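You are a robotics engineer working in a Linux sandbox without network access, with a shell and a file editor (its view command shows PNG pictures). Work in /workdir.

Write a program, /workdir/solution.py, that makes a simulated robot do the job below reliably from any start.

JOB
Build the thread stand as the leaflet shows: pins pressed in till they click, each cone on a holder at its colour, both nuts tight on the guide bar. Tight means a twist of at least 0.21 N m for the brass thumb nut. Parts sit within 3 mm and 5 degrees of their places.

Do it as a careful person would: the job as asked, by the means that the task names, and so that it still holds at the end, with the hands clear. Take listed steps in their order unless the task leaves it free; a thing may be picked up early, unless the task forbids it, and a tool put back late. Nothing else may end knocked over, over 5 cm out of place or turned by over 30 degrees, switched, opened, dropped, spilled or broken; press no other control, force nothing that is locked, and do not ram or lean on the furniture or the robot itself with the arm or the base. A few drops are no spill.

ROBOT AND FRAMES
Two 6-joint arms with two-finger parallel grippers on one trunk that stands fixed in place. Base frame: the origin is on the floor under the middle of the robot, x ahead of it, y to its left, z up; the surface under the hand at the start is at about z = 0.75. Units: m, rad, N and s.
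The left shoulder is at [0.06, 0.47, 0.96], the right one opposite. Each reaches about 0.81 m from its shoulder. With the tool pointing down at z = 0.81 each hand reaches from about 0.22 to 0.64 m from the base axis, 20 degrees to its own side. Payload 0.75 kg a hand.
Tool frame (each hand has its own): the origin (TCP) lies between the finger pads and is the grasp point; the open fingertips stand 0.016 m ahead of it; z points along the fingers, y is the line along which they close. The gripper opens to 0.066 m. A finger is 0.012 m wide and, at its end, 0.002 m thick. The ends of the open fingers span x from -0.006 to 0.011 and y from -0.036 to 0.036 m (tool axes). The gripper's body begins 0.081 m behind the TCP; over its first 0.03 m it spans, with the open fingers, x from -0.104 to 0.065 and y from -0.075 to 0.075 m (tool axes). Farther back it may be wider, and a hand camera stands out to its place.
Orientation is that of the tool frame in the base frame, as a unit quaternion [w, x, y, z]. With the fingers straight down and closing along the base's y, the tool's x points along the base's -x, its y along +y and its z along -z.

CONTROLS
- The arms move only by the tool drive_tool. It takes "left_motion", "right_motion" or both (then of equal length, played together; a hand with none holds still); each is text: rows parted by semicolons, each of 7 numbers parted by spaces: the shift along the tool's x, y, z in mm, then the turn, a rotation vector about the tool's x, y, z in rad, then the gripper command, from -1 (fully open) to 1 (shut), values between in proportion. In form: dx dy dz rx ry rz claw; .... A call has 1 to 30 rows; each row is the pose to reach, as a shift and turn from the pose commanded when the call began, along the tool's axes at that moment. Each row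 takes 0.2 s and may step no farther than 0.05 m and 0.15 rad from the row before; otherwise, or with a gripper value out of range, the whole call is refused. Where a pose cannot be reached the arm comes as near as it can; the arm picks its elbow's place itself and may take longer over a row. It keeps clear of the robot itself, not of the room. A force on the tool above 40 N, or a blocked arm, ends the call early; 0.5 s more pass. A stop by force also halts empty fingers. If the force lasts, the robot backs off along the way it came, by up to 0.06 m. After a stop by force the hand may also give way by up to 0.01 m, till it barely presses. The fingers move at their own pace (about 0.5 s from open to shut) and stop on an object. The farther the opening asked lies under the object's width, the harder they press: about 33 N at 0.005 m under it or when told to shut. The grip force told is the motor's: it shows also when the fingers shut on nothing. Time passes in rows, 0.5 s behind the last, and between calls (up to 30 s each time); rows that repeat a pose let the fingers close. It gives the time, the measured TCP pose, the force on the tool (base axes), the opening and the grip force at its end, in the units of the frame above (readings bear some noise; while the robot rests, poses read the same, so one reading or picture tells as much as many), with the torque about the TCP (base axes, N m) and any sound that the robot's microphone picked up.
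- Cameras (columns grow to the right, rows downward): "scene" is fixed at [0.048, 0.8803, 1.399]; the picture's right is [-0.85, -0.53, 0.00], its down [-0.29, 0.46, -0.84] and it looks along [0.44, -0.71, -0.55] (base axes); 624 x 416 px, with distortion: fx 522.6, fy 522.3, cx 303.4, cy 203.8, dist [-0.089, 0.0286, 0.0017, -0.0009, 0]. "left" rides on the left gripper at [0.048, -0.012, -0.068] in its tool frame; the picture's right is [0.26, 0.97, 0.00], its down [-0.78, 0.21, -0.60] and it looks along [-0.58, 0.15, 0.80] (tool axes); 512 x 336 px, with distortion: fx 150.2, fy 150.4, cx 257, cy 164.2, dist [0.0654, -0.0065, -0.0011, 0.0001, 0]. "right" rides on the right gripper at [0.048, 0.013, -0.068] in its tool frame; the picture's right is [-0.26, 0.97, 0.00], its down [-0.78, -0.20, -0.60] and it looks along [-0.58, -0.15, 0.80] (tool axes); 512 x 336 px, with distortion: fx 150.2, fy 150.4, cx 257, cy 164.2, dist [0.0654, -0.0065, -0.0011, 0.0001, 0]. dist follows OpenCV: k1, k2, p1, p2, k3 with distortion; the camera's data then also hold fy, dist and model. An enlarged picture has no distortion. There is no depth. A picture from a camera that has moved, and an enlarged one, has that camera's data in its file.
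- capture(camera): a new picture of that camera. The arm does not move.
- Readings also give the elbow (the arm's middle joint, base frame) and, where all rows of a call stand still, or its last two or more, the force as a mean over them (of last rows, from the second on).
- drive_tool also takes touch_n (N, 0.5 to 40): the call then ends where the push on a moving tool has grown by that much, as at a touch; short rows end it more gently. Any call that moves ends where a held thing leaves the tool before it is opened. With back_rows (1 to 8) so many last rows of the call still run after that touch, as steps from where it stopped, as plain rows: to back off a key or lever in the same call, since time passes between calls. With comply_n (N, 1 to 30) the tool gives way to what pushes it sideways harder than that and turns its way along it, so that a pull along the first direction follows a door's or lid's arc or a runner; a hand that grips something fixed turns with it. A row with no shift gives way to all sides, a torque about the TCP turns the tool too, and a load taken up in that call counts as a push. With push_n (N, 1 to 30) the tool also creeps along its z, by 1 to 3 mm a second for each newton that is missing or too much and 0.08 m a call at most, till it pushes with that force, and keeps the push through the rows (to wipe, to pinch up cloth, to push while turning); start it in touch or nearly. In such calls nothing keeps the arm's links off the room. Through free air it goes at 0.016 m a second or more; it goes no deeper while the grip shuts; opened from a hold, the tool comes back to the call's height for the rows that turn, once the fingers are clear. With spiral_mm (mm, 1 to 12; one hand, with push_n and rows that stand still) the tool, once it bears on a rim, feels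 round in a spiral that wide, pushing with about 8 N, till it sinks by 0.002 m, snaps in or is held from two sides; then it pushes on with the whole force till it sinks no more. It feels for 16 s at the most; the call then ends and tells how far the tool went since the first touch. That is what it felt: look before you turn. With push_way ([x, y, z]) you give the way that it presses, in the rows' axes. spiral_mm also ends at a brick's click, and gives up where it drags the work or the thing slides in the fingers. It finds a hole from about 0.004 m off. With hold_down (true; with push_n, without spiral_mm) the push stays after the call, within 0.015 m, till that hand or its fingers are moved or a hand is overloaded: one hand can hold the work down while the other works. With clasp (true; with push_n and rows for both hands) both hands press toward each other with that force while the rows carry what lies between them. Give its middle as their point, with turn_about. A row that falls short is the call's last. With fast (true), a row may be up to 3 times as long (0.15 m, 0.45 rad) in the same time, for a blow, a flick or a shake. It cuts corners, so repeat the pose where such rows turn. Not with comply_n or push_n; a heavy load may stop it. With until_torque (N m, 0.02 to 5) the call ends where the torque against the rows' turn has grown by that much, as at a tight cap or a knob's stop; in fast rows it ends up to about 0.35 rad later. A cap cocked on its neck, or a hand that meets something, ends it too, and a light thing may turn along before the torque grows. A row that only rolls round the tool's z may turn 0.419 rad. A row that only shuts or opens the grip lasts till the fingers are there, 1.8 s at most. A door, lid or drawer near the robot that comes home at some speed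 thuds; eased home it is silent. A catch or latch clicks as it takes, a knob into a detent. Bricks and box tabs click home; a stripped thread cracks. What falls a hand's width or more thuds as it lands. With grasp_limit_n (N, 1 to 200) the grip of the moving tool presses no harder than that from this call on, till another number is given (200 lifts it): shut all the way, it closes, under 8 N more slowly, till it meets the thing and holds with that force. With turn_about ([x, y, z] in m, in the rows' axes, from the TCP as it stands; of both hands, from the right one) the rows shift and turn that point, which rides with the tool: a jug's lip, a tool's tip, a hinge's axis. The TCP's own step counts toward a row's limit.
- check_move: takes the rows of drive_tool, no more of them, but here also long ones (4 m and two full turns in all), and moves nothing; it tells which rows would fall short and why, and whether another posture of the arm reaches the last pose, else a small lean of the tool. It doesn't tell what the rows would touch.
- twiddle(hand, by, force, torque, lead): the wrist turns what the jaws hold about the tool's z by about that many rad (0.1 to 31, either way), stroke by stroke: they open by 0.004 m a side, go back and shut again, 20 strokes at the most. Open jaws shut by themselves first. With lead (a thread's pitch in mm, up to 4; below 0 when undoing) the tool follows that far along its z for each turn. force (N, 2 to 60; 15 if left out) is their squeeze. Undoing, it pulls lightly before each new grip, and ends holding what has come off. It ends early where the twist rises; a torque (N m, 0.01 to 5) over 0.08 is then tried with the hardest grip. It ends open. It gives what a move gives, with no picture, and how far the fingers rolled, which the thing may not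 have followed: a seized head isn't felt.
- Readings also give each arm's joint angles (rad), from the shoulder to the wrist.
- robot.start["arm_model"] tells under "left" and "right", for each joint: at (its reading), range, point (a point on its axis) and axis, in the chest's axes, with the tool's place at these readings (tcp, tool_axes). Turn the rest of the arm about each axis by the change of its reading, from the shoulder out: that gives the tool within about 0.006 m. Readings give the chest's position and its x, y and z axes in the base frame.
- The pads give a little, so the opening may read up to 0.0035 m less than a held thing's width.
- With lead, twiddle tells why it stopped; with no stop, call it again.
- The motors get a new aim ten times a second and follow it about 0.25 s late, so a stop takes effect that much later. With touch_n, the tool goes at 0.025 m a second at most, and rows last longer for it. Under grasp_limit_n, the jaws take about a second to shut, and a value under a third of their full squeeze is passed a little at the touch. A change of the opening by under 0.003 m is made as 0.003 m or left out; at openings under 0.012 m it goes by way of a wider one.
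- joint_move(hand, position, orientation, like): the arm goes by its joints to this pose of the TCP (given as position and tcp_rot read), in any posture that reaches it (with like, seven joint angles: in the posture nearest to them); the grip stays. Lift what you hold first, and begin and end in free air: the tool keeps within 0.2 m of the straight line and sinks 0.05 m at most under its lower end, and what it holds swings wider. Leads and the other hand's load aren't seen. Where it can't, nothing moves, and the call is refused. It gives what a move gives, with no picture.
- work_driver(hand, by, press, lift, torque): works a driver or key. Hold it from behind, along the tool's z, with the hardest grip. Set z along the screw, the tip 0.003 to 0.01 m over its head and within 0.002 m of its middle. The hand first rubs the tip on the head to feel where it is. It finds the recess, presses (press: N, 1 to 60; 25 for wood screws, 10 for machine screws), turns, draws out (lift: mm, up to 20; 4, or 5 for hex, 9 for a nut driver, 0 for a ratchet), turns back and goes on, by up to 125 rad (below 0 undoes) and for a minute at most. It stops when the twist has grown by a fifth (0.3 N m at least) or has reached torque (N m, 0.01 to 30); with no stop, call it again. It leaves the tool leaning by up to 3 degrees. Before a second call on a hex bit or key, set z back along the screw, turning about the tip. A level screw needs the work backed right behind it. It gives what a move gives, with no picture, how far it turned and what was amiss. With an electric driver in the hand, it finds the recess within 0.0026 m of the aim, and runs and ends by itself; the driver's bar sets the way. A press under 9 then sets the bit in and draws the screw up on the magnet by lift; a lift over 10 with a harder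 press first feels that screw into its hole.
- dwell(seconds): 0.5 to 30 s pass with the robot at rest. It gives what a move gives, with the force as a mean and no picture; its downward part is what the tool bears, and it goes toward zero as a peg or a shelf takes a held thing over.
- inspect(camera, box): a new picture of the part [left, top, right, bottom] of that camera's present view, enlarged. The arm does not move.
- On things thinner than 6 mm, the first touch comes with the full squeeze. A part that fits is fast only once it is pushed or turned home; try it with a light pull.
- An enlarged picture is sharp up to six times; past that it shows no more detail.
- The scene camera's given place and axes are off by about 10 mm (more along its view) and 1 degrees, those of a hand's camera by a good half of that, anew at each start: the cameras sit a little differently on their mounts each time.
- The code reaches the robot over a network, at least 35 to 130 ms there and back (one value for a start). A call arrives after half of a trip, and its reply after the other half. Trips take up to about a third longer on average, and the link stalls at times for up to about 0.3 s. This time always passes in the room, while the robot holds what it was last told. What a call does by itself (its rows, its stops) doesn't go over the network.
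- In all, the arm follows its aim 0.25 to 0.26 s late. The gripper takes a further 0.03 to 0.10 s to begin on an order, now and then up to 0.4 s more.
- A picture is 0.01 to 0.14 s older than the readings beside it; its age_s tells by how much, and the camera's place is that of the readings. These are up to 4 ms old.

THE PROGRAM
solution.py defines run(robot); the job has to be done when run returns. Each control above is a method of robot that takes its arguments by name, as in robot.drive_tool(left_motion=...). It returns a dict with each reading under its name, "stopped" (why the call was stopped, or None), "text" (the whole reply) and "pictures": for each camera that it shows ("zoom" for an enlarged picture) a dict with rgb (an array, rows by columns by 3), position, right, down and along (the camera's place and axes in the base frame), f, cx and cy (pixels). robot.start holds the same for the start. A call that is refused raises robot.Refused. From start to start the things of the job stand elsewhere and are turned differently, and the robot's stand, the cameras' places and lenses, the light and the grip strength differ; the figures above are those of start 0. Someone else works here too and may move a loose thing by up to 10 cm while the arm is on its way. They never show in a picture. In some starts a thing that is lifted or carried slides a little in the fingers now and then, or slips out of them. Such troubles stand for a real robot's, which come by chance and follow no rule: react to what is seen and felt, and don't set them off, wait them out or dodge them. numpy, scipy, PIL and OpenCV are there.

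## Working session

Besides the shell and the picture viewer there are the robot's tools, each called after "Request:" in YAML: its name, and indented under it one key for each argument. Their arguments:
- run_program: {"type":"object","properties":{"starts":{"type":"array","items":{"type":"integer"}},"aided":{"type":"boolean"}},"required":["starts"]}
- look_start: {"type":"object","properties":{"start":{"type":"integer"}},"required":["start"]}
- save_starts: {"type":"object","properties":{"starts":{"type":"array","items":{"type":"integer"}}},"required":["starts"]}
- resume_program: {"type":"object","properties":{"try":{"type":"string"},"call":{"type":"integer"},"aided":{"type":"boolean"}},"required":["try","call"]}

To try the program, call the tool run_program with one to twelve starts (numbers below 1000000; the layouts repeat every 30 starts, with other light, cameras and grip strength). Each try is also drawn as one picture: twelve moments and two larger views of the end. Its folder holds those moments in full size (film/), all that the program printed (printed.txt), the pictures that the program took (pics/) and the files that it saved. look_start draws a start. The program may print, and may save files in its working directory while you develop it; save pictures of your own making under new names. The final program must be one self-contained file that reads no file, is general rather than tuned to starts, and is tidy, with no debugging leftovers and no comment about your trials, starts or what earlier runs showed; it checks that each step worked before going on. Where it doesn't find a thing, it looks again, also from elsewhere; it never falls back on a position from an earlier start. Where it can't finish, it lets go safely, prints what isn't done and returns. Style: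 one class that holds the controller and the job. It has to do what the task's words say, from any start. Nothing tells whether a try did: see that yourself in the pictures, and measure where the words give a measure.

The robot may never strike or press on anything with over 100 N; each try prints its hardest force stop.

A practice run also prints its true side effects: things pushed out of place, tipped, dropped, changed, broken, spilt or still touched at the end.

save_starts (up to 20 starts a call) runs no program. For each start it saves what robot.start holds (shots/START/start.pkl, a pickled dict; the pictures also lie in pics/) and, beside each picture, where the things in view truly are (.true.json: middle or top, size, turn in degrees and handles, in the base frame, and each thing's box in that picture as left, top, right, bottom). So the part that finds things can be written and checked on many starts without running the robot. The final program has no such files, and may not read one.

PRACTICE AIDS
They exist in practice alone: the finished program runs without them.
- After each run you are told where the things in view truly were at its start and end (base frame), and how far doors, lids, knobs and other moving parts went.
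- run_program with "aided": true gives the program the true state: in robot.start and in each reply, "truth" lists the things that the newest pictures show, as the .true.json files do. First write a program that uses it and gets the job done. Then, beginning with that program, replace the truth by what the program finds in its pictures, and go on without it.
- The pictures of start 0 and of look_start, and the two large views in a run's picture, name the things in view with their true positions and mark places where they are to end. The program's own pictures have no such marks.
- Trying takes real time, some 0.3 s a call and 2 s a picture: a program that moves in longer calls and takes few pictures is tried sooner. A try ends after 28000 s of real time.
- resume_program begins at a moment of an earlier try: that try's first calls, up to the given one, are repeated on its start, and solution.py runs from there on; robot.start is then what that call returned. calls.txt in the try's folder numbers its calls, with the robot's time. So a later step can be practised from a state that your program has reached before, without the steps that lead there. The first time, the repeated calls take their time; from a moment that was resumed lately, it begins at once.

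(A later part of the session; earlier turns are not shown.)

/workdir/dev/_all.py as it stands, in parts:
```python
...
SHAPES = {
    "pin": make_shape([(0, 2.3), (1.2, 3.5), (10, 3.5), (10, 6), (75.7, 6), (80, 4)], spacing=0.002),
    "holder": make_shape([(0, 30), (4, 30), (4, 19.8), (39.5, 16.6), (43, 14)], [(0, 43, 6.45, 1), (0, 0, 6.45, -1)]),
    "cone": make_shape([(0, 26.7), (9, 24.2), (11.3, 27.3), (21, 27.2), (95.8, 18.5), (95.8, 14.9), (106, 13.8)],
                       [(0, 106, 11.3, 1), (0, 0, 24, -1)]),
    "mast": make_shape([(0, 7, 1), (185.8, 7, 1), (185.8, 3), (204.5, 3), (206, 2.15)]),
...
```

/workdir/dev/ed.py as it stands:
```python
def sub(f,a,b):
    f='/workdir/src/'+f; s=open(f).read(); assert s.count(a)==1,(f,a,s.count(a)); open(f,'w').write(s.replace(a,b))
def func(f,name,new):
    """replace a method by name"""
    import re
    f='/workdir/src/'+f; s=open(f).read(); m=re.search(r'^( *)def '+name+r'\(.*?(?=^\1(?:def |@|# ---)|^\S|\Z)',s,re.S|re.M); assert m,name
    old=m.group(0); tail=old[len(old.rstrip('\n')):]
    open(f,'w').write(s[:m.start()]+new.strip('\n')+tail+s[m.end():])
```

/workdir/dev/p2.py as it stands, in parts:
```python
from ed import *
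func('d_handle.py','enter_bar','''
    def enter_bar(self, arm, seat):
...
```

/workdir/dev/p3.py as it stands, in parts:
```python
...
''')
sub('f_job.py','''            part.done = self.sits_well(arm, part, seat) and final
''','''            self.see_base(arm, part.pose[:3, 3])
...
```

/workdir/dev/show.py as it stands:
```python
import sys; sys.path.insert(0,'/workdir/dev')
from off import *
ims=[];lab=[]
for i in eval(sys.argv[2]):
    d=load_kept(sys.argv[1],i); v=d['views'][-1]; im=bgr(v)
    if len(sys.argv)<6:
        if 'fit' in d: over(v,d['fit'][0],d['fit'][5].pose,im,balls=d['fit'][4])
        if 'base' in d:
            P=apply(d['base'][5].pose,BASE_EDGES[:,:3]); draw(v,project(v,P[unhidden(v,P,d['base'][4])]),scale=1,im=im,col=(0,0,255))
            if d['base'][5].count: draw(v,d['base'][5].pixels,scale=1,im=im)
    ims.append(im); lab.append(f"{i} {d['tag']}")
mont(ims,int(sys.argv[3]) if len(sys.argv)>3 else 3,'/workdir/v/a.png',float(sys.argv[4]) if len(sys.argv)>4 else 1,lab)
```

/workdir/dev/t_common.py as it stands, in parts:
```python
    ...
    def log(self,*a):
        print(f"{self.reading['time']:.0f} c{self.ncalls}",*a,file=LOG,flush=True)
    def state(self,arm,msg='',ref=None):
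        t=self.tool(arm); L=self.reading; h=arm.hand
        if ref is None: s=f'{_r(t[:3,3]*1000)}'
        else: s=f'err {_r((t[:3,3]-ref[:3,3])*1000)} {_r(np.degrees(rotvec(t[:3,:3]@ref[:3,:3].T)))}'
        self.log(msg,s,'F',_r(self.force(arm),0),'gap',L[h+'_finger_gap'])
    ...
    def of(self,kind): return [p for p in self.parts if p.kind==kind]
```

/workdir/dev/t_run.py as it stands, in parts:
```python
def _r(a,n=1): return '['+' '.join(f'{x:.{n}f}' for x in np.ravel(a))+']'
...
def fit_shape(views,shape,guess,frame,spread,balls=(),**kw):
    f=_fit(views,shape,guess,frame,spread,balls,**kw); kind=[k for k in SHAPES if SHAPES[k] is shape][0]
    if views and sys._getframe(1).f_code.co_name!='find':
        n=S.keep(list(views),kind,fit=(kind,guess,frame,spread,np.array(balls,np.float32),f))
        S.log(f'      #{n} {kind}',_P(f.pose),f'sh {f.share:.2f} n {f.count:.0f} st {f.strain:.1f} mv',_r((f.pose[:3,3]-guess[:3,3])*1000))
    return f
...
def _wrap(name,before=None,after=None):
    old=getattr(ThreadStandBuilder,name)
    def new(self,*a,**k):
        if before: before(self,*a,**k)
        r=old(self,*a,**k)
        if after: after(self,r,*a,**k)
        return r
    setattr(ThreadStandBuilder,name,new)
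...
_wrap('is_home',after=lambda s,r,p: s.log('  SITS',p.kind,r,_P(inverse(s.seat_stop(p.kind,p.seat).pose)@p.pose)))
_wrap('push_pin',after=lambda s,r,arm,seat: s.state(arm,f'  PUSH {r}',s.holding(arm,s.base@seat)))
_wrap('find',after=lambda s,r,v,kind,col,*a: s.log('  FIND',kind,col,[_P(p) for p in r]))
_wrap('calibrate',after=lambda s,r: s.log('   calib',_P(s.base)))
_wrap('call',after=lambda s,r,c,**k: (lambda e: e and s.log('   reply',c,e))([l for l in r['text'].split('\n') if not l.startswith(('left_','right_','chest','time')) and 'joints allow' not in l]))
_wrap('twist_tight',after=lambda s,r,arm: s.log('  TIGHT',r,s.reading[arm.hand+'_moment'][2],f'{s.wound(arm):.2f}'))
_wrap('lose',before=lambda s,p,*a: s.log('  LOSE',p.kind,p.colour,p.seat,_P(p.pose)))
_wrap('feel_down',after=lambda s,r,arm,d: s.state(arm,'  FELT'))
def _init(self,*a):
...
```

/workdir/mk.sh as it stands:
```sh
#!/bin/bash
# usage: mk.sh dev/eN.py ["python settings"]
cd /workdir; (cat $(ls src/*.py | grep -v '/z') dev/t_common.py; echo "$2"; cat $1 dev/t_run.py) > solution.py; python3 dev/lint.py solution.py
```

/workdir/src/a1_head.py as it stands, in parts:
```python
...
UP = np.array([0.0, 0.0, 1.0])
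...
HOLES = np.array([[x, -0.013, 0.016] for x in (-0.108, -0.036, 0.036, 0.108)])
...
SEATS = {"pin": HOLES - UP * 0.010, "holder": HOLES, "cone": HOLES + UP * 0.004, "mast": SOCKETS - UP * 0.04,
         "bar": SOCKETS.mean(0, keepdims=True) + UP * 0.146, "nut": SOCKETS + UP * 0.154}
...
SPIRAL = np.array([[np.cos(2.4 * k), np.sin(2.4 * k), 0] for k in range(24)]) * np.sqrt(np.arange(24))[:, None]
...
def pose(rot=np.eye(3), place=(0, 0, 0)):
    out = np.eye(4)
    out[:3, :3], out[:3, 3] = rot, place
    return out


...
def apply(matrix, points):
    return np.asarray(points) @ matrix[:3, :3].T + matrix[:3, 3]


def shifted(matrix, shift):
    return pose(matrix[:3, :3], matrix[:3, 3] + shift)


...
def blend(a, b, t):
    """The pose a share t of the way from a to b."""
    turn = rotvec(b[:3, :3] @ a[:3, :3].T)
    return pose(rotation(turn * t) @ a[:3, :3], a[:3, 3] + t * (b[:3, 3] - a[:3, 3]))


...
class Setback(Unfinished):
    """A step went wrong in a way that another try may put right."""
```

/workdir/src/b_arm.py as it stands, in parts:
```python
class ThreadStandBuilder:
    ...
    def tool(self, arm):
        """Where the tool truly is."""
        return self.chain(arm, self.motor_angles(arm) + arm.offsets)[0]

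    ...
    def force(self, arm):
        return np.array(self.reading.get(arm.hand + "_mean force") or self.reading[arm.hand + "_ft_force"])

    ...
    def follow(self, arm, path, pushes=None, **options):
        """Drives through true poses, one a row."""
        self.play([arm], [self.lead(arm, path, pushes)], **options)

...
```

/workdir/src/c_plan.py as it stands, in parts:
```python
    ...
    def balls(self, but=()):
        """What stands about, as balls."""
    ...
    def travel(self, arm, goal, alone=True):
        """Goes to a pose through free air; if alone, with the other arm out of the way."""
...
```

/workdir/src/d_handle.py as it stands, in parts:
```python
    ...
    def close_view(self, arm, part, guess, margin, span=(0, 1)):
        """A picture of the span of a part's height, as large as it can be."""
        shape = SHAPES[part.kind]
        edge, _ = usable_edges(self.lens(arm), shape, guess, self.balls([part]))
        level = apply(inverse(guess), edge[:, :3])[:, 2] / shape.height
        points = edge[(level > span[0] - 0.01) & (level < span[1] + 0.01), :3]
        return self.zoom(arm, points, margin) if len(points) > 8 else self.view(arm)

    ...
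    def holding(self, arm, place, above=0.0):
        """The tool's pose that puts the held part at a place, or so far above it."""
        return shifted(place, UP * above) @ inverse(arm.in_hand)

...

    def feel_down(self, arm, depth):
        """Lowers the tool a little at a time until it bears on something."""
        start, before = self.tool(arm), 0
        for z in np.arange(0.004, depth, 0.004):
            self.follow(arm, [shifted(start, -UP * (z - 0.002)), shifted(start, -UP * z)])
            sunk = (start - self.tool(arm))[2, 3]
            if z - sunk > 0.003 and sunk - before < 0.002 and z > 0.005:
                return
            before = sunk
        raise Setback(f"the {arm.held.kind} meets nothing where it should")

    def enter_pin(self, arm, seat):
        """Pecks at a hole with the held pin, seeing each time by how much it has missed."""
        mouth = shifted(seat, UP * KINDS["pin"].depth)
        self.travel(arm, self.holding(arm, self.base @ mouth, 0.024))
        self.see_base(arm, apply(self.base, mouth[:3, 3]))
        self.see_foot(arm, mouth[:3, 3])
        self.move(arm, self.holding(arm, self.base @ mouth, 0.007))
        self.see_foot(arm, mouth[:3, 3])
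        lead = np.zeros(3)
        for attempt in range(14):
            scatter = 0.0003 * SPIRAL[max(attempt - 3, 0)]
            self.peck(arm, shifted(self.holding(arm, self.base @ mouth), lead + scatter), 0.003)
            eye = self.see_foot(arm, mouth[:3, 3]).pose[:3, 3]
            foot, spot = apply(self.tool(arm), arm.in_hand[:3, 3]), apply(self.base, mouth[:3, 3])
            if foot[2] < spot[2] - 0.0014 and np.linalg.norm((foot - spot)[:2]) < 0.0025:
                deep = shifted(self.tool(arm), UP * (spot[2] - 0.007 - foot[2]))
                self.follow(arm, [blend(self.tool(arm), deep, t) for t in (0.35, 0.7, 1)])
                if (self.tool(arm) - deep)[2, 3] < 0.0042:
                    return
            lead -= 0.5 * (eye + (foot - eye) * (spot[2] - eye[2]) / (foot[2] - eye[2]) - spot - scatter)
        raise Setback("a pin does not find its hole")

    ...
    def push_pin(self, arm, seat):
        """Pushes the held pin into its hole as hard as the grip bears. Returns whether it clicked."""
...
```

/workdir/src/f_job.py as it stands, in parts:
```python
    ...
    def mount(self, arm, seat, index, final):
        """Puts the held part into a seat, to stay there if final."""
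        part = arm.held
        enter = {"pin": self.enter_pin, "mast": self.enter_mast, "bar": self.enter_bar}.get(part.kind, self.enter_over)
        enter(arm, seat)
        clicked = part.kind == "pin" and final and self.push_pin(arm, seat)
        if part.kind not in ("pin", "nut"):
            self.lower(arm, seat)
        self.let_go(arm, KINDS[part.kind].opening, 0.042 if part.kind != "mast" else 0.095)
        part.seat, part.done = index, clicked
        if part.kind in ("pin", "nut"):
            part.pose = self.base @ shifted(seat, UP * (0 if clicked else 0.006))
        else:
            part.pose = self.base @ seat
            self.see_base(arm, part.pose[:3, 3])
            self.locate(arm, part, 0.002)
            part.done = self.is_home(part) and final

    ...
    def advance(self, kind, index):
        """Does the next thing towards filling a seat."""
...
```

```bash
cd /workdir && awk '$1>=185 && $1<=345' runs/047_start79/log.txt | grep -v 'base n' | cut -c1-140 | head -90
```

```text
186 c89    peck 2.3 err [0.3 -0.5 -2.3] [0.1 -0.0 0.2] F [-4 -8 3] gap 0.0108
186 c90       #31 pin [335.8 158.0 764.1] ax [1.0 0.4] yaw 55 sh 0.97 n 63 st 1.0 mv [-0.8 0.3 0.7]
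190 c92    peck 2.9 err [0.3 1.3 -2.9] [0.4 -0.2 0.1] F [2 4 5] gap 0.0108
190 c93       #33 pin [336.5 159.3 762.1] ax [-0.3 0.8] yaw 55 sh 0.90 n 59 st 1.0 mv [-0.1 -1.6 -0.8]
193 c95   PUSH False err [1.0 4.4 5.1] [0.2 -0.7 0.6] F [-2 -3 10] gap 0.0108
194 c96     move err [0.0 -0.0 0.1] [-0.0 -0.1 -0.2] F [-4 -9 4] gap 0.0108
196 c97     grip [336.8 163.2 821.5] F [-3 -7 2] gap 0.0318
197 c98     move err [-0.4 0.1 0.0] [-0.2 0.3 -0.1] F [4 11 -3] gap 0.0318
197 c98 ADVANCE pin 0
203 c99     travel right [0.370 -0.420 1.080] [6 17 0] err [-0.1 -1.7 -0.9] [-0.0 0.5 -0.2] F [4 1 0] gap 0.0318
207 c100     travel left [0.336 0.158 0.880] [-15 -0 0] err [-1.7 1.0 -0.9] [-0.1 0.1 0.3] F [1 -0 2] gap 0.0
207 c102       #36 pin [335.6 159.3 764.2] ax [0.7 1.1] yaw 56 sh 0.44 n 41 st 2.8 mv [0.1 1.3 1.7]
207 c102   LOSE pin grey 0 [335.5 158.0 762.5] ax [-0.0 -0.2] yaw 56
207 c102 !! Setback a pin is not where it was
208 c103     grip [332.6 159.9 875.9] F [-1 1 1] gap 0.0201
210 c104     move err [-0.4 -1.6 0.8] [-0.1 0.0 -0.1] F [-0 -1 -3] gap 0.0201
212 c105     grip [332.3 158.3 957.9] F [0 -1 -4] gap 0.0657
213 c106     travel left [0.314 0.168 0.980] [9 6 0] err [0.2 0.9 1.0] [0.2 -0.0 -0.1] F [4 -4 -0] gap 0.0657
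219 c108     travel left [0.353 0.173 0.980] [-106 6 0] err [1.1 -1.7 0.4] [0.1 -0.2 -0.2] F [-3 2 -1] gap 0.0657
219 c109       #37 pin [336.3 158.9 759.7] ax [0.0 0.6] yaw -94 sh 0.65 n 20 st 1.0 mv [0.8 0.9 1.2]
219 c109 ADVANCE pin 0
221 c110     travel left [0.336 0.160 0.878] [-105 -0 0] err [0.8 1.9 0.1] [0.1 0.3 0.0] F [1 -0 3] gap 0.0
221 c111       #38 pin [337.2 162.3 761.7] ax [1.2 1.6] yaw -94 sh 0.58 n 66 st 3.2 mv [0.8 3.4 2.0]
223 c112     move err [-0.3 -0.4 -0.1] [0.2 0.2 -0.0] F [0 -1 2] gap 0.0
228 c115     move err [-0.5 -0.7 0.6] [-0.0 -0.3 0.0] F [2 0 -5] gap 0.0
228 c115 ADVANCE pin 0
229 c116     travel left [0.339 0.165 0.880] [-105 -0 0] err [-1.6 0.9 -0.6] [0.1 -0.1 -0.2] F [-0 0 2] gap 0.0
229 c117       #39 pin [336.1 160.2 759.9] ax [1.5 2.5] yaw -94 sh 0.72 n 67 st 2.0 mv [-1.1 -2.1 -1.7]
230 c118     move err [0.2 0.5 -0.8] [-0.0 0.1 0.2] F [0 -2 2] gap 0.0
234 c120    reply drive_tool ['heard: snap']
236 c121     move err [0.7 -0.9 0.2] [0.0 -0.2 -0.4] F [0 -1 -5] gap 0.0
236 c121 ADVANCE pin 1
236 c121  LEG pin [403.7 -222.8 760.0] ax [0.0 0.0] yaw -86 cost 3.3 right grasp 64 [94 20 0] to 1 [330.3 86.2 756.2] ax [-0.0 -0.2] yaw -10
241 c122     travel left [0.370 0.420 1.080] [-6 17 -0] err [0.0 -0.1 0.5] [0.1 0.1 0.2] F [-0 -0 -3] gap 0.0
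246 c123     travel right [0.405 -0.239 0.896] [94 20 0] err [-0.2 1.3 1.9] [0.2 -0.4 0.2] F [-0 0 3] gap 0.0318
246 c125       #40 pin [404.7 -223.3 760.9] ax [-0.1 -0.1] yaw -86 sh 0.90 n 107 st 0.6 mv [1.0 -0.5 0.9]
247 c126     move err [-0.2 1.3 1.5] [0.3 -0.3 0.2] F [-0 0 2] gap 0.0318
247 c127       #41 pin [404.7 -223.3 760.8] ax [-0.1 -0.1] yaw -86 sh 0.88 n 114 st 0.1 mv [-0.0 0.0 -0.1]
248 c128     move err [-0.2 0.7 1.1] [0.0 0.1 0.1] F [1 0 3] gap 0.0318
249 c129     move err [0.1 0.1 -0.0] [-0.2 0.1 -0.2] F [2 0 2] gap 0.0318
251 c130     grip [404.6 -223.3 824.7] F [1 1 2] gap 0.0105
252 c131     move err [1.2 0.5 0.3] [-0.1 -0.0 0.2] F [1 1 -4] gap 0.0105
252 c132       #42 pin [406.0 -222.4 801.2] ax [-0.8 -0.8] yaw -86 sh 0.97 n 64 st 1.4 mv [0.2 0.4 0.2]
257 c133     travel right [0.331 0.086 0.854] [71 20 1] err [0.7 0.4 0.4] [-0.1 -0.1 -0.0] F [-0 0 2] gap 0.0105
257 c135       #44 pin [331.0 86.7 789.9] ax [-0.0 -0.4] yaw -109 sh 0.98 n 60 st 0.5 mv [-0.1 0.2 -0.7]
258 c136     move err [0.6 -1.5 -2.6] [-0.4 0.1 -0.1] F [-1 -4 1] gap 0.0105
258 c137       #46 pin [330.5 84.7 770.8] ax [0.2 0.7] yaw -109 sh 1.00 n 63 st 0.4 mv [-0.4 -0.2 0.2]
261 c138    peck 2.9 err [0.2 0.3 -2.9] [0.2 -0.2 -0.0] F [1 2 6] gap 0.0105
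261 c139       #48 pin [330.5 87.0 763.3] ax [0.6 0.6] yaw -109 sh 0.97 n 63 st 1.0 mv [-0.4 -0.5 0.1]
264 c141   PUSH False err [2.0 3.7 4.2] [0.2 0.4 0.2] F [2 4 13] gap 0.0105
265 c142     move err [0.2 0.9 -0.1] [0.4 -0.1 -0.2] F [4 4 9] gap 0.0105
267 c143     grip [333.3 90.9 824.3] F [3 6 0] gap 0.0315
268 c144     move err [0.3 -0.6 -0.2] [0.1 -0.0 -0.2] F [6 10 -3] gap 0.0315
268 c144 ADVANCE pin 1
274 c145     travel right [0.370 -0.420 1.080] [6 17 0] err [0.5 -0.2 -1.1] [0.1 0.3 -0.2] F [6 1 1] gap 0.0315
278 c146     travel left [0.330 0.086 0.880] [-15 -0 0] err [-0.8 -1.4 -1.5] [-0.0 -0.0 0.2] F [0 -1 2] gap 0.0
278 c148       #51 pin [329.4 87.7 762.3] ax [0.2 0.8] yaw -109 sh 0.41 n 41 st 1.8 mv [-0.9 1.7 0.6]
278 c148   LOSE pin grey 1 [330.3 86.1 761.7] ax [-0.1 -0.1] yaw -109
278 c148 !! Setback a pin is not where it was
279 c149     grip [328.5 85.2 877.4] F [1 -1 2] gap 0.0201
281 c150     move err [-0.8 -1.7 2.2] [-0.5 -0.2 -0.1] F [-0 -1 -3] gap 0.0201
283 c151     grip [327.7 84.0 961.0] F [0 -0 -3] gap 0.066
284 c152     travel left [0.310 0.098 0.980] [2 6 0] err [0.8 1.0 -0.2] [-0.1 0.1 0.2] F [4 -6 0] gap 0.066
290 c154     travel left [0.350 0.099 0.980] [-112 6 0] err [0.7 -0.6 0.3] [0.1 0.0 -0.2] F [-4 5 -1] gap 0.066
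290 c155       #52 pin [331.3 87.0 757.5] ax [0.4 0.8] yaw -94 sh 0.73 n 22 st 1.1 mv [1.0 0.9 -0.2]
290 c155 ADVANCE pin 1
292 c156     travel left [0.332 0.088 0.875] [-105 -0 0] err [0.2 2.4 -1.1] [0.1 0.0 -0.4] F [0 -0 2] gap 0.0
292 c157       #53 pin [331.1 87.3 758.4] ax [2.4 2.4] yaw -94 sh 0.66 n 65 st 4.5 mv [-0.1 0.2 0.9]
294 c158     move err [-0.6 0.6 -0.5] [0.2 -0.0 -0.0] F [2 -1 2] gap 0.0
298 c160    reply drive_tool ['heard: snap']
299 c161     move err [-0.6 -1.3 1.7] [-0.2 0.1 -0.0] F [0 -1 -3] gap 0.0
299 c161 ADVANCE pin 2
299 c161  LEG pin [406.9 -267.7 760.0] ax [0.0 0.0] yaw -86 cost 3.4 right grasp 64 [-71 20 0] to 2 [325.1 14.3 755.6] ax [-0.1 -0.1] yaw 41
304 c162     travel left [0.370 0.420 1.080] [-6 17 -0] err [-1.1 0.9 -1.2] [0.3 0.2 0.1] F [5 -1 2] gap 0.0
309 c163     travel right [0.402 -0.253 0.896] [-71 20 0] err [1.7 0.6 0.7] [0.1 -0.2 0.1] F [0 1 2] gap 0.0315
309 c165       #54 pin [407.8 -268.6 760.3] ax [-0.2 0.1] yaw -86 sh 0.94 n 113 st 0.5 mv [0.9 -0.9 0.3]
310 c166     move err [0.6 -0.1 0.7] [0.1 -0.1 0.2] F [0 0 3] gap 0.0315
310 c167       #55 pin [407.8 -268.4 760.7] ax [-0.2 0.0] yaw -86 sh 0.86 n 110 st 0.2 mv [0.0 0.3 0.4]
312 c168     move err [-1.1 0.7 0.7] [-0.0 -0.1 0.2] F [0 1 2] gap 0.0315
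313 c169     move err [0.3 1.2 0.5] [-0.0 -0.1 -0.2] F [-4 -3 0] gap 0.0315
314 c170     move err [-1.5 -0.7 -1.3] [0.1 0.2 0.3] F [4 5 -3] gap 0.0315
315 c171     grip [406.5 -269.4 823.9] F [3 3 -0] gap 0.0105
316 c172     move err [0.5 0.2 -0.4] [-0.0 -0.0 0.0] F [1 -0 -5] gap 0.0105
316 c173       #56 pin [407.1 -269.4 800.3] ax [-0.9 0.9] yaw -86 sh 0.91 n 59 st 1.4 mv [0.1 -0.4 -0.5]
325 c175     travel right [0.325 0.015 0.853] [56 19 -1] err [1.6 0.3 0.7] [-0.0 -0.3 -0.2] F [1 1 3] gap 0.0105
325 c177       #58 pin [326.3 15.4 790.0] ax [-0.3 0.2] yaw 41 sh 0.98 n 59 st 1.7 mv [-0.7 0.9 -0.3]
326 c178     move err [1.0 0.7 0.6] [-0.0 -0.0 -0.1] F [0 0 2] gap 0.0105
326 c179       #60 pin [326.2 16.0 773.4] ax [-0.4 -0.1] yaw 41 sh 0.98 n 60 st 0.2 mv [0.1 0.1 -0.1]
329 c180    peck 2.6 err [-0.4 0.1 -2.6] [0.2 0.0 -0.1] F [0 0 6] gap 0.0105
329 c181       #62 pin [325.5 15.2 763.4] ax [-1.4 -0.7] yaw 41 sh 0.98 n 61 st 0.9 mv [1.2 0.1 0.2]
```

```bash
cd /workdir && python3 dev/show.py runs/047_start79 '[36,38,39,51,53,52]' 3 0.8 && awk '$1>=330 && $1<=385' runs/047_start79/log.txt | grep -v 'base n' | cut -c1-140 | head -24
```

```text
332 c183   PUSH False err [1.5 3.0 4.4] [1.7 -2.0 0.1] F [-1 -2 12] gap 0.0108
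333 c184     move err [0.3 0.4 -0.0] [0.1 -0.1 -0.1] F [0 2 8] gap 0.0108
335 c185     grip [327.0 16.8 822.0] F [1 1 3] gap 0.0318
336 c186     move err [-0.6 -0.4 -1.3] [-0.1 0.1 -0.1] F [3 8 -3] gap 0.0318
336 c186 ADVANCE pin 2
338 c187     travel right [0.325 0.014 0.880] [60 -0 0] err [-0.8 0.4 0.9] [0.3 0.0 -0.0] F [-4 -10 -1] gap 0.0
338 c188       #64 pin [325.5 16.3 761.9] ax [-1.0 -0.3] yaw 41 sh 0.68 n 60 st 1.5 mv [0.7 1.9 0.0]
339 c189     move err [1.0 -0.8 -0.5] [-0.0 -0.2 -0.0] F [0 1 3] gap 0.0
345 c192     move err [-0.3 0.4 1.1] [0.0 0.3 0.4] F [1 2 -4] gap 0.0
345 c192 ADVANCE pin 2
346 c193     travel right [0.324 0.016 0.880] [60 -0 0] err [-1.6 -1.8 -2.4] [-0.1 0.3 -0.1] F [2 2 2] gap 0.0
346 c194       #65 pin [325.9 16.3 762.2] ax [-0.1 -0.5] yaw 41 sh 0.73 n 54 st 1.6 mv [0.4 0.0 0.3]
347 c195     move err [0.7 -0.4 0.2] [-0.1 0.2 -0.2] F [0 1 2] gap 0.0
353 c198     move err [0.5 1.3 1.3] [0.3 -0.2 0.3] F [-0 2 -3] gap 0.0
353 c198 ADVANCE pin 2
354 c199     travel right [0.326 0.016 0.880] [60 -0 0] err [1.3 -0.3 -0.6] [0.0 0.0 -0.0] F [1 1 2] gap 0.0
354 c200       #66 pin [326.0 16.6 761.4] ax [0.1 -0.8] yaw 41 sh 0.68 n 65 st 0.8 mv [0.1 0.2 -0.9]
356 c201     move err [-0.0 -0.2 -0.2] [0.0 -0.0 -0.2] F [0 0 2] gap 0.0
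361 c204     move err [0.3 0.4 1.1] [0.1 0.2 -0.2] F [1 2 -3] gap 0.0
361 c204 ADVANCE pin 2
362 c205     travel right [0.326 0.015 0.879] [60 -0 0] err [0.6 -0.6 -0.4] [-0.2 -0.0 -0.0] F [0 -0 2] gap 0.0
362 c206       #67 pin [325.9 16.5 761.9] ax [-0.1 -1.0] yaw 41 sh 0.64 n 58 st 0.5 mv [-0.0 -0.1 0.5]
364 c207     move err [-1.9 0.4 -1.1] [-0.2 -0.1 0.3] F [1 0 3] gap 0.0
364 c208     move err [-1.1 1.1 1.1] [-0.0 -0.2 0.1] F [-5 -9 0] gap 0.0
```

View /workdir/v/a.png

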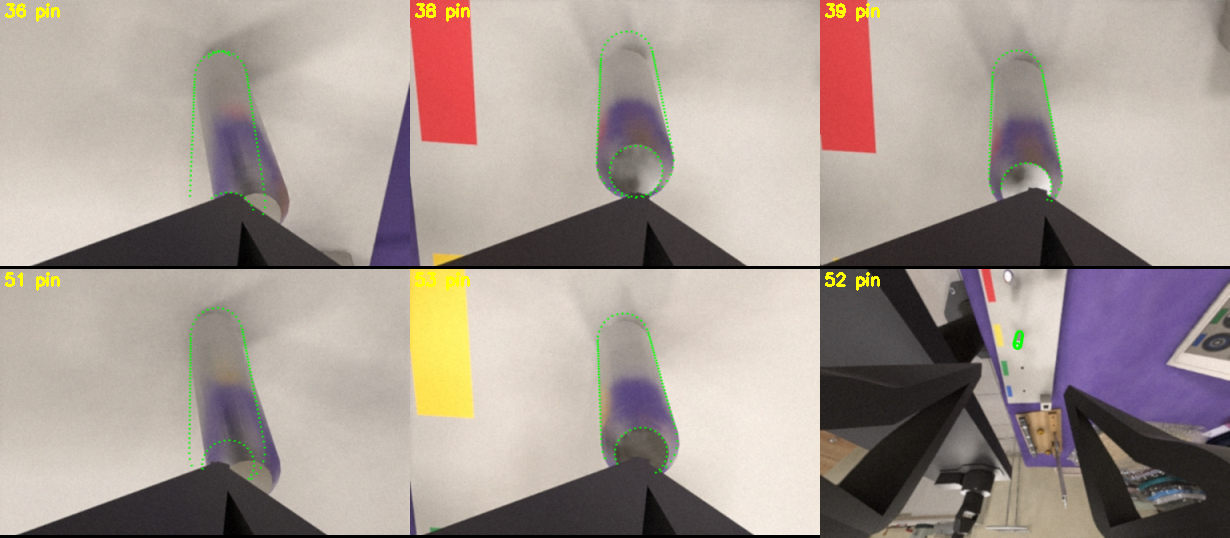

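```bash
cd /workdir && awk '$1>=700 && $1<=768' runs/047_start63/log.txt | grep -v 'base n' | cut -c1-140 | head -40; echo; awk '$1>=135 && $1<=150' runs/047_start71/log.txt | cut -c1-190 | head
```

```text
700 c466     move err [1.0 -1.0 2.0] [-0.5 -0.6 -0.4] F [2 -2 -2] gap 0.0644
700 c468       #239 cone [344.9 48.5 769.3] ax [-0.1 -0.1] yaw -28 sh 0.77 n 144 st 0.5 mv [-0.1 0.1 -1.0]
700 c468       #240 cone [344.9 48.5 769.3] ax [-0.1 -0.1] yaw -25 sh 0.76 n 143 st 0.7 mv [-0.1 0.1 -1.0]
700 c468   SITS cone True [-0.1 -0.1 -1.0] ax [0.1 -0.0] yaw 60
700 c468 ADVANCE mast 0
700 c468  LEG mast [438.0 -481.0 758.0] ax [0.0 0.0] yaw -90 cost 5.1 right grasp 124 [-90 30 0] to 0 [404.0 77.5 766.3] ax [-0.1 0.0] yaw 9
704 c469     travel left [0.370 0.420 1.080] [-6 17 -0] err [0.2 0.2 0.1] [0.2 0.1 0.0] F [5 -1 2] gap 0.0644
708 c470     travel right [0.438 -0.440 1.000] [-90 30 0] err [1.5 -0.6 0.2] [-0.3 -0.2 -0.3] F [-6 -3 -2] gap 0.0359
708 c472       #241 mast [434.1 -483.6 755.9] ax [0.2 -0.0] yaw -91 sh 0.72 n 123 st 1.5 mv [-3.9 -2.6 -2.1]
711 c473     move err [0.9 0.6 1.4] [0.0 -0.2 -0.0] F [1 0 3] gap 0.0359
712 c474     move err [-0.1 0.5 0.1] [-0.0 -0.1 0.0] F [2 1 2] gap 0.0359
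713 c475     grip [434.6 -483.4 879.9] F [-0 1 3] gap 0.0131
715 c476     move err [0.9 0.6 -0.9] [0.1 0.3 0.2] F [0 1 -5] gap 0.0131
715 c477       #242 mast [435.6 -482.2 809.9] ax [0.3 -0.5] yaw -90 sh 0.90 n 87 st 1.1 mv [1.2 1.3 -0.0]
726 c479     travel right [0.411 0.084 0.966] [92 31 -0] err [-1.4 0.9 -1.7] [0.3 0.1 0.2] F [-8 -9 -2] gap 0.0131
726 c482       #244 mast [411.1 85.9 840.6] ax [-0.1 -0.6] yaw 92 sh 0.93 n 132 st 3.1 mv [2.3 -0.1 0.0]
727 c483     move err [1.8 -0.1 -1.5] [0.4 -0.2 -0.1] F [-8 -11 -3] gap 0.0131
729 c485   FELT [411.1 86.8 959.1] F [3 3 -1] gap 0.0131
731 c486     move err [0.6 -1.0 -2.3] [-0.1 0.1 -0.3] F [8 10 -0] gap 0.0131
731 c488       #246 mast [416.2 95.4 814.9] ax [-7.0 -9.7] yaw 92 sh 0.69 n 100 st 2.1 mv [1.5 7.8 1.3]
731 c488       #247 mast [416.2 95.4 814.9] ax [-7.1 -10.0] yaw 92 sh 0.69 n 101 st 1.5 mv [1.5 7.8 1.3]
732 c489     move err [0.4 -1.6 -1.2] [-0.1 0.1 -0.2] F [-7 -9 -3] gap 0.0131
733 c492       #249 mast [409.4 91.6 811.2] ax [-6.2 -9.4] yaw 93 sh 0.65 n 94 st 1.6 mv [-1.2 5.9 0.7]
733 c492       #250 mast [410.6 91.7 811.4] ax [-6.7 -9.8] yaw 92 sh 0.60 n 87 st 0.8 mv [0.0 5.9 0.9]
737 c495       #252 mast [400.6 76.2 801.5] ax [-6.9 -7.0] yaw 92 sh 0.69 n 103 st 1.1 mv [0.0 -0.6 -0.1]
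737 c495       #253 mast [401.2 76.3 801.6] ax [-6.8 -7.4] yaw 92 sh 0.64 n 97 st 1.0 mv [0.6 -0.6 -0.0]
742 c497     move err [-0.6 1.6 14.1] [1.3 -0.4 -0.4] F [-3 -4 11] gap 0.0131
743 c498     move err [-0.3 3.2 18.5] [2.2 -0.4 -0.7] F [4 4 15] gap 0.0131
743 c498 !! Setback a mast sticks above its seat
745 c499     move err [1.1 0.6 -0.9] [-0.2 0.3 0.1] F [1 2 -4] gap 0.0131
746 c500     travel right [0.410 0.085 0.995] [91 26 0] err [-0.5 -1.8 -0.7] [5.4 -3.5 -1.7] F [-7 -10 -3] gap 0.0131
746 c503       #256 mast [423.1 91.9 842.3] ax [-4.3 -3.4] yaw 90 sh 0.67 n 107 st 2.3 mv [2.6 -6.3 -0.3]
746 c503       #257 mast [422.0 92.0 842.2] ax [-3.9 -3.6] yaw 90 sh 0.56 n 91 st 1.6 mv [1.5 -6.3 -0.4]
748 c504     move err [-1.0 -0.3 0.3] [4.3 -2.8 -1.2] F [-4 -4 -2] gap 0.0131
751 c507   FELT [409.3 86.7 981.9] F [9 12 1] gap 0.0131
752 c508     move err [0.0 1.9 1.3] [0.2 0.0 -0.3] F [8 11 0] gap 0.0131
752 c510       #259 mast [415.1 97.3 818.2] ax [-7.1 -9.1] yaw 92 sh 0.60 n 92 st 1.7 mv [0.4 5.7 0.9]
752 c510       #260 mast [412.0 94.5 817.4] ax [-6.0 -8.4] yaw 92 sh 0.56 n 90 st 1.8 mv [-2.8 2.9 0.1]
754 c511     move err [-1.2 -0.5 -0.3] [-0.1 -0.1 -0.2] F [-7 -10 -5] gap 0.0131
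755 c514       #262 mast [406.4 86.5 808.7] ax [-5.4 -7.7] yaw 92 sh 0.61 n 97 st 3.0 mv [-4.4 0.8 -0.4]

137 c58     travel left [0.314 0.169 0.940] [-33 14 -0] err [1.8 -0.6 -3.6] [0.3 0.4 0.1] F [-3 5 -1] gap 0.0493
137 c59       #15 base n 284 sh 0.98 mv [-0.2 -0.5 -0.0 -0.1 -0.4 -0.1]
137 c59    calib [340.5 135.7 750.0] ax [0.0 0.0] yaw 53
141 c60     travel left [0.354 0.208 0.920] [-90 26 0] err [0.7 -0.1 -2.5] [0.1 0.2 0.3] F [2 -2 1] gap 0.0493
141 c61       #16 base n 236 sh 0.97 mv [0.3 -0.2 0.2 -0.2 -0.4 0.2]
141 c61    calib [340.5 135.9 750.0] ax [0.0 0.0] yaw 53
141 c64 STATION [300.0 120.0 750.0] ax [0.0 0.0] yaw 90 ['[-127 -0 0]', '[143 20 0]']
146 c65     travel left [0.385 0.272 0.896] [-127 -0 0] err [-0.4 0.4 -1.9] [0.4 0.3 -0.2] F [-3 1 -0] gap 0.0544
146 c66       #17 base n 291 sh 0.97 mv [-0.4 -0.1 0.6 -0.0 -0.4 -0.1]
149 c67    reply drive_tool ['stops so far: 1, the hardest at 60 N', 'stopped in row 7 (left hand): the force on the tool passed its limit at 60 N (the readings are from after the stop); the
```

```bash
cd /workdir && awk '$1>=149 && $1<=153' runs/047_start71/log.txt | cut -c1-260 | head -5; grep -n "^6[4-8]\b" runs/047_start71/calls.txt | cut -c1-400; grep -h FELT runs/04[4-7]*/log.txt | sed 's/.*F \[//; s/\].*//' | awk '{printf "%s ", $3}'; echo; python3 dev/show.py runs/047_start71 '[17]' 1 1.5
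```

```text
149 c67    reply drive_tool ['stops so far: 1, the hardest at 60 N', 'stopped in row 7 (left hand): the force on the tool passed its limit at 60 N (the readings are from after the stop); the commanded pose is now the measured one']
149 c67 !! Setback a move was cut short: stopped in row 7 (left hand): the force on the tool passed its limit at 60 N (the readings are from after the stop); the commanded pose is now the measured one
150 c68    reply drive_tool ['stops so far: 1, the hardest at 60 N']
150 c68     grip [381.6 274.6 817.3] F [-7 4 7] gap 0.0636
152 c69    reply drive_tool ['stops so far: 1, the hardest at 60 N']
64:64 142.9 s check_move
65:65 146.1 s drive_tool
66:66 146.2 s capture
67:67 148.7 s drive_tool
68:68 150.1 s drive_tool
10 8 10 8 9 15 11 2 12 10 4 10 8 11 9 5 10 12 11 8 9 15 15 -1 1 -2 1 1 3 13 13 
```

View /workdir/v/a.png

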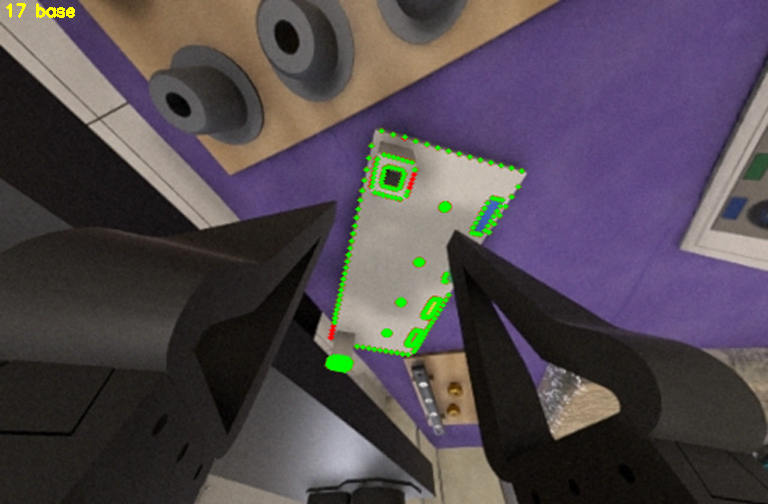

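```bash
cd /workdir && awk '$1>=152 && $1<=215' runs/047_start71/log.txt | grep 'calib\|STATION\|BASE' | cut -c1-160; awk '$1>=290 && $1<=390' runs/047_start71/log.txt | grep -v 'base n\|stops so far' | cut -c1-130 | sed -n '1,14p;36,52p'
```

```text
163 c72    calib [389.6 114.9 750.0] ax [0.0 0.0] yaw 55
168 c74    calib [389.6 115.0 750.0] ax [0.0 0.0] yaw 55
176 c77    calib [390.1 114.6 750.0] ax [0.0 0.0] yaw 54
180 c79    calib [389.8 114.8 750.0] ax [0.0 0.0] yaw 55
180 c82 STATION [300.0 130.0 750.0] ax [0.0 0.0] yaw 92 ['[-125 -0 0]', '[-35 10 0]']
298 c150     travel right [0.308 0.167 0.849] [78 38 -2] err [-0.3 1.4 0.5] [0.3 -0.1 0.1] F [0 2 2] gap 0.0107
298 c152       #43 pin [307.6 166.8 789.8] ax [-0.2 -0.0] yaw 46 sh 0.97 n 59 st 1.1 mv [-0.7 -0.8 -1.0]
299 c153     move err [0.3 1.7 -0.1] [-0.0 -0.1 0.2] F [0 1 2] gap 0.0107
299 c154       #45 pin [306.9 165.5 772.3] ax [-0.2 -0.4] yaw 46 sh 0.98 n 62 st 0.5 mv [-0.2 -0.0 -0.3]
301 c155    peck 2.3 err [-0.7 0.1 -2.3] [0.3 -0.1 -0.1] F [-1 -2 4] gap 0.0107
301 c156       #47 pin [307.1 163.9 764.1] ax [-1.2 -1.0] yaw 46 sh 0.92 n 59 st 1.1 mv [1.2 0.3 0.7]
306 c158    peck -0.2 err [1.2 0.2 0.2] [0.7 -0.1 -0.3] F [-2 -3 5] gap 0.0107
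306 c159       #49 pin [308.6 162.2 765.8] ax [-0.0 1.7] yaw 46 sh 0.94 n 61 st 1.5 mv [-0.3 -2.7 -0.1]
308 c160    peck 1.6 err [-0.2 -0.2 -1.6] [0.4 -0.1 0.1] F [-2 -1 5] gap 0.0107
308 c161       #51 pin [307.1 163.9 764.2] ax [-0.3 0.2] yaw 46 sh 0.91 n 60 st 0.6 mv [0.4 -0.3 0.2]
312 c163    peck -0.0 err [0.9 0.5 0.0] [0.7 -0.1 -0.2] F [-1 -5 7] gap 0.0107
312 c164       #53 pin [308.1 165.4 765.8] ax [0.2 -0.1] yaw 46 sh 0.94 n 61 st 0.5 mv [-0.5 -0.7 0.1]
315 c165    peck 1.4 err [0.2 -0.3 -1.4] [0.2 -0.1 0.2] F [0 -1 6] gap 0.0107
315 c166       #55 pin [307.2 163.6 764.2] ax [-0.5 -0.3] yaw 46 sh 0.95 n 62 st 0.3 mv [0.4 -0.2 -0.0]
346 c190       #76 pin [306.4 163.8 788.6] ax [-0.2 -0.5] yaw 46 sh 0.97 n 60 st 0.3 mv [0.2 -0.1 -0.5]
347 c191     move err [0.2 -0.2 1.4] [0.3 -0.1 -0.3] F [-4 -9 1] gap 0.0107
347 c192       #78 pin [307.3 164.0 774.4] ax [-0.3 -0.4] yaw 46 sh 0.97 n 61 st 0.3 mv [0.2 -0.1 0.3]
350 c193    peck 1.3 err [0.3 -0.6 -1.3] [0.0 0.1 0.1] F [-0 0 4] gap 0.0107
350 c194       #80 pin [306.9 163.9 764.1] ax [0.0 -0.9] yaw 46 sh 0.88 n 56 st 1.0 mv [-0.6 0.9 -0.3]
354 c196    peck 2.4 err [-0.2 0.6 -2.4] [0.1 -0.0 0.3] F [1 3 5] gap 0.0107
354 c197       #82 pin [307.2 164.0 763.2] ax [0.5 -0.1] yaw 46 sh 0.94 n 60 st 0.9 mv [-0.2 -0.6 -0.0]
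358 c199    peck 2.1 err [-0.6 0.7 -2.1] [0.1 0.0 0.1] F [-1 -1 4] gap 0.0107
358 c200       #84 pin [307.2 163.9 764.1] ax [0.5 1.2] yaw 46 sh 0.95 n 62 st 1.1 mv [-0.2 -1.2 0.4]
362 c202    peck 2.6 err [-0.8 1.7 -2.6] [0.2 0.1 0.3] F [2 4 5] gap 0.0107
362 c203       #86 pin [307.3 164.1 763.0] ax [0.3 2.4] yaw 46 sh 0.91 n 59 st 1.6 mv [-0.4 -2.7 -0.0]
365 c205   PUSH False err [0.7 5.8 5.7] [-1.6 0.1 0.5] F [2 3 12] gap 0.0107
366 c206     move err [0.1 0.0 0.1] [0.0 0.2 0.1] F [-2 -6 4] gap 0.0107
368 c207     grip [307.7 170.2 816.2] F [-1 -4 2] gap 0.0317
369 c208     move err [-0.5 0.2 0.4] [-0.1 0.1 0.1] F [4 11 -2] gap 0.0317
369 c208 ADVANCE pin 2
375 c209     travel right [0.370 -0.420 1.080] [6 17 0] err [1.3 1.4 1.0] [-0.3 0.3 -0.1] F [4 0 1] gap 0.0317
```

```bash
cd /workdir/dev && cat > p4.py <<'E'
from ed import *
func('d_handle.py','feel_down','''
    def feel_down(self, arm, depth):
        """Lowers the tool a little at a time until it bears on something."""
        start, before = self.tool(arm), 0
        for z in np.arange(0.004, depth, 0.004):
            self.follow(arm, [shifted(start, -UP * (z - 0.002)), shifted(start, -UP * z)])
            sunk = (start - self.tool(arm))[2, 3]
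            if z - sunk > 0.003 and sunk - before < 0.002 and (self.force(arm)[2] > 7 or z - sunk > 0.009):
                return
            before = sunk
        raise Setback(f"the {arm.held.kind} meets nothing where it should")
''')
func('d_handle.py','push_pin','''
    def press(self, arm, target, hardest, travel):
        """Pushes down ever harder, steering the tool to stay over target, till it clicks or has sunk by travel."""
        clicks, floor, lead, push = self.clicks, self.tool(arm)[2, 3] - travel, np.zeros(3), 0
        for step in range(int(hardest / 2)):
            off = (self.tool(arm) - target)[:3, 3]
            if self.clicks > clicks or self.tool(arm)[2, 3] < floor:
                break
            lead -= 0.6 * (off * [1, 1, 0] - 0.0006 * SPIRAL[max(step - int(hardest / 4), 0)])
            push += np.clip(hardest - self.force(arm)[2], -4, 4)
            with suppress(Setback):
                self.follow(arm, [shifted(target, lead + UP * off[2])] * 2, pushes=[push] * 2)
        return self.clicks > clicks
''')
sub('d_handle.py','''                deep = shifted(self.tool(arm), UP * (spot[2] - 0.007 - foot[2]))
                self.follow(arm, [blend(self.tool(arm), deep, t) for t in (0.35, 0.7, 1)])
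                if (self.tool(arm) - deep)[2, 3] < 0.0042:
                    return
''','''                return
''')
sub('f_job.py','self.push_pin(arm, seat)','self.press(arm, self.holding(arm, self.base @ seat), 28, 0.014)')
f='/workdir/dev/t_run.py'; s=open(f).read()
import re
s=re.sub(r"_wrap\('push_pin'.*\n","""_wrap('press',before=lambda s,arm,T,*a: setattr(s,'_pt',T),after=lambda s,r,arm,T,*a: (s.state(arm,f'  PRESS {r}',T),setattr(s,'_pt',None)))
_wrap('follow',after=lambda s,r,arm,path,pushes=None,**k: getattr(s,'_pt',None) is not None and s.state(arm,f'     press {pushes[-1]:.0f} lead {_r((path[-1]-s._pt)[:2,3]*1000)}',s._pt))
_wrap('see_foot',after=lambda s,r,arm,m: s.log('     foot',_r(1000*(apply(s.tool(arm),arm.in_hand[:3,3])-apply(s.base,m)))))
""",s)
s=s.replace("and 'joints allow' not in l","and 'joints allow' not in l and not l.startswith('stops so far')")
open(f,'w').write(s)
E
python3 p4.py; cd ..; cat > dev/e50.py <<'E'
def main(s,R,Lf):
    for index in np.argsort(-apply(s.base, SEATS['pin'])[:, 1]):
        if not any(p.kind=='pin' and p.seat==index for p in s.parts):
            for k in range(2):
                if not any(p.kind=='pin' and p.seat==index for p in s.parts): s.advance('pin',index)
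            arm=[a for a in s.arms.values() if not a.parked][0]; p=[p for p in s.of('pin') if p.seat==index][0]
            v=s.close_view(arm,p,p.pose,0.008); fr=s.base@pose(place=HOLES[index])
            fit_shape([v],SHAPES['pin'],p.pose,fr,(0.001,0.001,0.003,0.04,0.04,0),s.balls([p]))
E
./mk.sh dev/e50.py; grep ADVANCE runs/047_start71/log.txt | head -4;  grep ADVANCE runs/047_start79/log.txt | head -1
```

```text
ok 2126 lines
234 c107 ADVANCE pin 3
264 c130 ADVANCE pin 3
274 c136 ADVANCE pin 2
369 c208 ADVANCE pin 2
143 c61 ADVANCE pin 0
```

Request:
resume_program:
  try: "047_start71"
  call: 136

```text
start 71: the program ran to its end; ended at 390 s after 99 calls; force stops 2, the hardest at 60 N; side effects: none; picture: runs/048_start71/film.png
truly, at the start (base frame, m): thread stand base middle [0.407, 0.093, 0.778], turned -3.0 degrees; cone holder middle [0.273, 0.36, 0.779], turned -88.0 degrees; red thread cone middle [0.449, 0.573, 0.803], turned -23.0 degrees; cone holder middle [0.353, 0.362, 0.779], turned -88.0 degrees; yellow thread cone middle [0.27, 0.45, 0.811], turned -88.0 degrees; cone holder middle [0.433, 0.365, 0.779], turned -88.0 degrees; green thread cone middle [0.545, 0.544, 0.803], turned 161.0 degrees; cone holder middle [0.516, 0.359, 0.779], turned -169.0 degrees; blue thread cone middle [0.317, 0.57, 0.803], turned 14.0 degrees; square mast middle [0.38, -0.281, 0.861], turned -97.0 degrees; square mast middle [0.372, -0.344, 0.861], turned -97.0 degrees; thread guide bar middle [0.283, -0.204, 0.772], turned -97.0 degrees; spool pin middle [0.404, -0.086, 0.8], turned -97.0 degrees; spool pin middle [0.399, -0.131, 0.8], turned -97.0 degrees; spool pin middle [0.393, -0.176, 0.8], turned -97.0 degrees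; spool pin middle [0.387, -0.22, 0.8], turned -97.0 degrees
truly, at the end (base frame, m): thread stand base middle [0.291, 0.13, 0.778], turned 92.0 degrees; cone holder middle [0.273, 0.36, 0.779], turned -88.0 degrees; red thread cone middle [0.449, 0.573, 0.803], turned -23.0 degrees; cone holder middle [0.353, 0.362, 0.779], turned -88.0 degrees; yellow thread cone middle [0.27, 0.45, 0.811], turned -88.0 degrees; cone holder middle [0.433, 0.365, 0.779], turned -88.0 degrees; green thread cone middle [0.545, 0.544, 0.803], turned 161.0 degrees; cone holder middle [0.516, 0.359, 0.779], turned -169.0 degrees; blue thread cone middle [0.317, 0.57, 0.803], turned 14.0 degrees; square mast middle [0.38, -0.281, 0.861], turned -97.0 degrees; square mast middle [0.372, -0.344, 0.861], turned -97.0 degrees; thread guide bar middle [0.283, -0.204, 0.772], turned -97.0 degrees; spool pin middle [0.301, 0.238, 0.796], turned 17.0 degrees; spool pin middle [0.307, 0.021, 0.796], turned 53.0 degrees; brass thumb nut middle [0.319, -0.252, 0.766], turned -22.0 degrees; mast board middle [0.338, -0.211, 0.768], turned -97.0 degrees
resume ('047_start71', 136)
368 c213 !! Setback a move was cut short: stopped in row 5 (right hand): the force on the tool passed its limit at 40 N (the readings are from after the stop); the commanded pose is now the measured one
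done [2, 0, 0, 0, 0, 0] wall 186 cpu 5 sim 389.8
```

```bash
cd /workdir && grep 'press\|PRESS\|foot\|!!\|snap\|LEG' runs/048_start71/log.txt | cut -d' ' -f3- | sed 's/gap 0.0/g/; s/  */ /g' | cut -c1-110
```

```text
 LEG pin [396.9 -133.6 760.0] ax [0.0 0.0] yaw -98 cost 4.2 right grasp 60 [-68 38 0] to 2 [308.5 165.9 756.4]
 foot [-1.1 2.7 24.3]
 foot [0.2 1.3 6.4]
 foot [-0.2 0.5 -1.4]
 press 4 lead [0.1 0.7] err [-0.5 0.4 8.1] [-0.2 0.0 0.1] F [-4 -10 2] g107
 press 8 lead [0.4 0.5] err [-0.2 1.0 7.5] [0.0 -0.1 0.1] F [1 3 6] g107
 press 12 lead [0.6 -0.1] err [-0.3 0.5 6.0] [0.3 -0.0 0.2] F [4 11 5] g107
 press 16 lead [0.7 -0.3] err [-0.4 -1.6 5.0] [-0.5 0.3 -0.2] F [-1 1 7] g107
 press 20 lead [0.9 0.6] err [0.7 0.9 4.4] [-0.0 0.1 -0.3] F [-3 -6 13] g107
 press 24 lead [0.5 0.1] err [-0.9 -1.1 3.4] [-0.2 -0.0 0.3] F [2 4 11] g107
 press 28 lead [1.0 0.8] err [-1.8 -5.1 -6.9] [-2.1 0.6 0.4] F [-2 -2 15] g107
 PRESS False err [-1.8 -5.1 -6.9] [-2.1 0.6 0.4] F [-2 -2 15] g107
 LEG pin [307.2 163.4 761.8] ax [-0.1 -0.1] yaw 46 cost 3.2 left grasp 64 [-59 10 0] to 1 [308.6 91.4 755.6] a
 foot [-1.7 -0.3 23.0]
 foot [-0.6 1.4 5.6]
 foot [-0.7 1.4 -0.5]
 foot [-0.2 -0.5 -2.5]
 press 4 lead [-0.2 0.4] err [-0.1 -0.3 7.1] [-0.1 -0.1 0.1] F [4 -6 -0] g105
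 press 8 lead [-0.1 0.6] err [-0.3 -0.2 7.2] [-0.2 -0.3 0.2] F [3 -5 0] g105
 press 12 lead [0.1 0.7] err [-0.3 -0.1 7.2] [-0.2 -0.2 0.2] F [-0 -0 4] g105
 press 16 lead [0.2 0.8] err [-0.4 0.4 6.3] [-0.0 -0.1 0.0] F [-1 2 7] g105
 press 20 lead [0.5 0.5] err [-0.8 1.1 4.8] [0.3 0.1 0.0] F [-3 3 11] g105
 press 24 lead [1.0 -0.1] err [0.1 -0.1 2.9] [0.4 0.1 -0.1] F [-3 3 16] g105
 press 28 lead [0.9 -0.1] err [-0.2 0.8 2.2] [-0.0 -0.1 -0.0] F [3 -6 14] g105
 press 32 lead [1.0 -0.5] err [-1.7 3.0 -6.5] [1.2 0.6 -0.1] F [-3 4 14] g105
 PRESS False err [-1.7 3.0 -6.5] [1.2 0.6 -0.1] F [-3 4 14] g105
 LEG pin [308.8 92.3 761.5] ax [-0.3 -0.3] yaw 46 cost 3.0 right grasp 64 [61 20 -0] to 0 [309.8 20.3 755.1] a
!! Setback a move was cut short: stopped in row 5 (right hand): the force on the tool passed its limit at 40 N
 foot [-0.9 2.5 25.6]
 foot [-1.4 1.1 9.4]
 foot [0.1 2.0 0.1]
 foot [0.4 0.8 -2.5]
 press 4 lead [1.0 0.5] err [0.3 0.7 7.0] [0.0 0.3 0.1] F [-4 -7 1] g107
 press 8 lead [0.8 0.0] err [0.3 0.7 7.1] [0.0 0.3 0.1] F [1 1 0] g107
 press 12 lead [0.6 -0.4] err [0.0 0.1 5.1] [0.2 -0.2 -0.0] F [1 0 2] g107
 press 16 lead [0.6 -0.4] err [-0.0 -0.6 4.9] [-0.2 0.4 -0.0] F [-3 -4 8] g107
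 press 20 lead [0.6 -0.1] err [0.1 -0.8 4.1] [-0.1 0.3 -0.0] F [2 2 12] g107
 press 24 lead [0.5 0.4] err [0.7 0.6 2.6] [0.2 0.1 -0.1] F [-1 -6 14] g107
 press 28 lead [0.1 0.1] err [-1.6 -2.4 -0.5] [-0.5 0.4 -0.2] F [2 5 14] g107
 reply drive_tool ['heard: snap']
 press 32 lead [1.1 1.5] err [-0.7 -1.4 -13.8] [-1.4 0.6 -0.0] F [-2 -5 16] g107
 PRESS True err [-0.7 -1.4 -13.8] [-1.4 0.6 -0.0] F [-2 -5 16] g107
```

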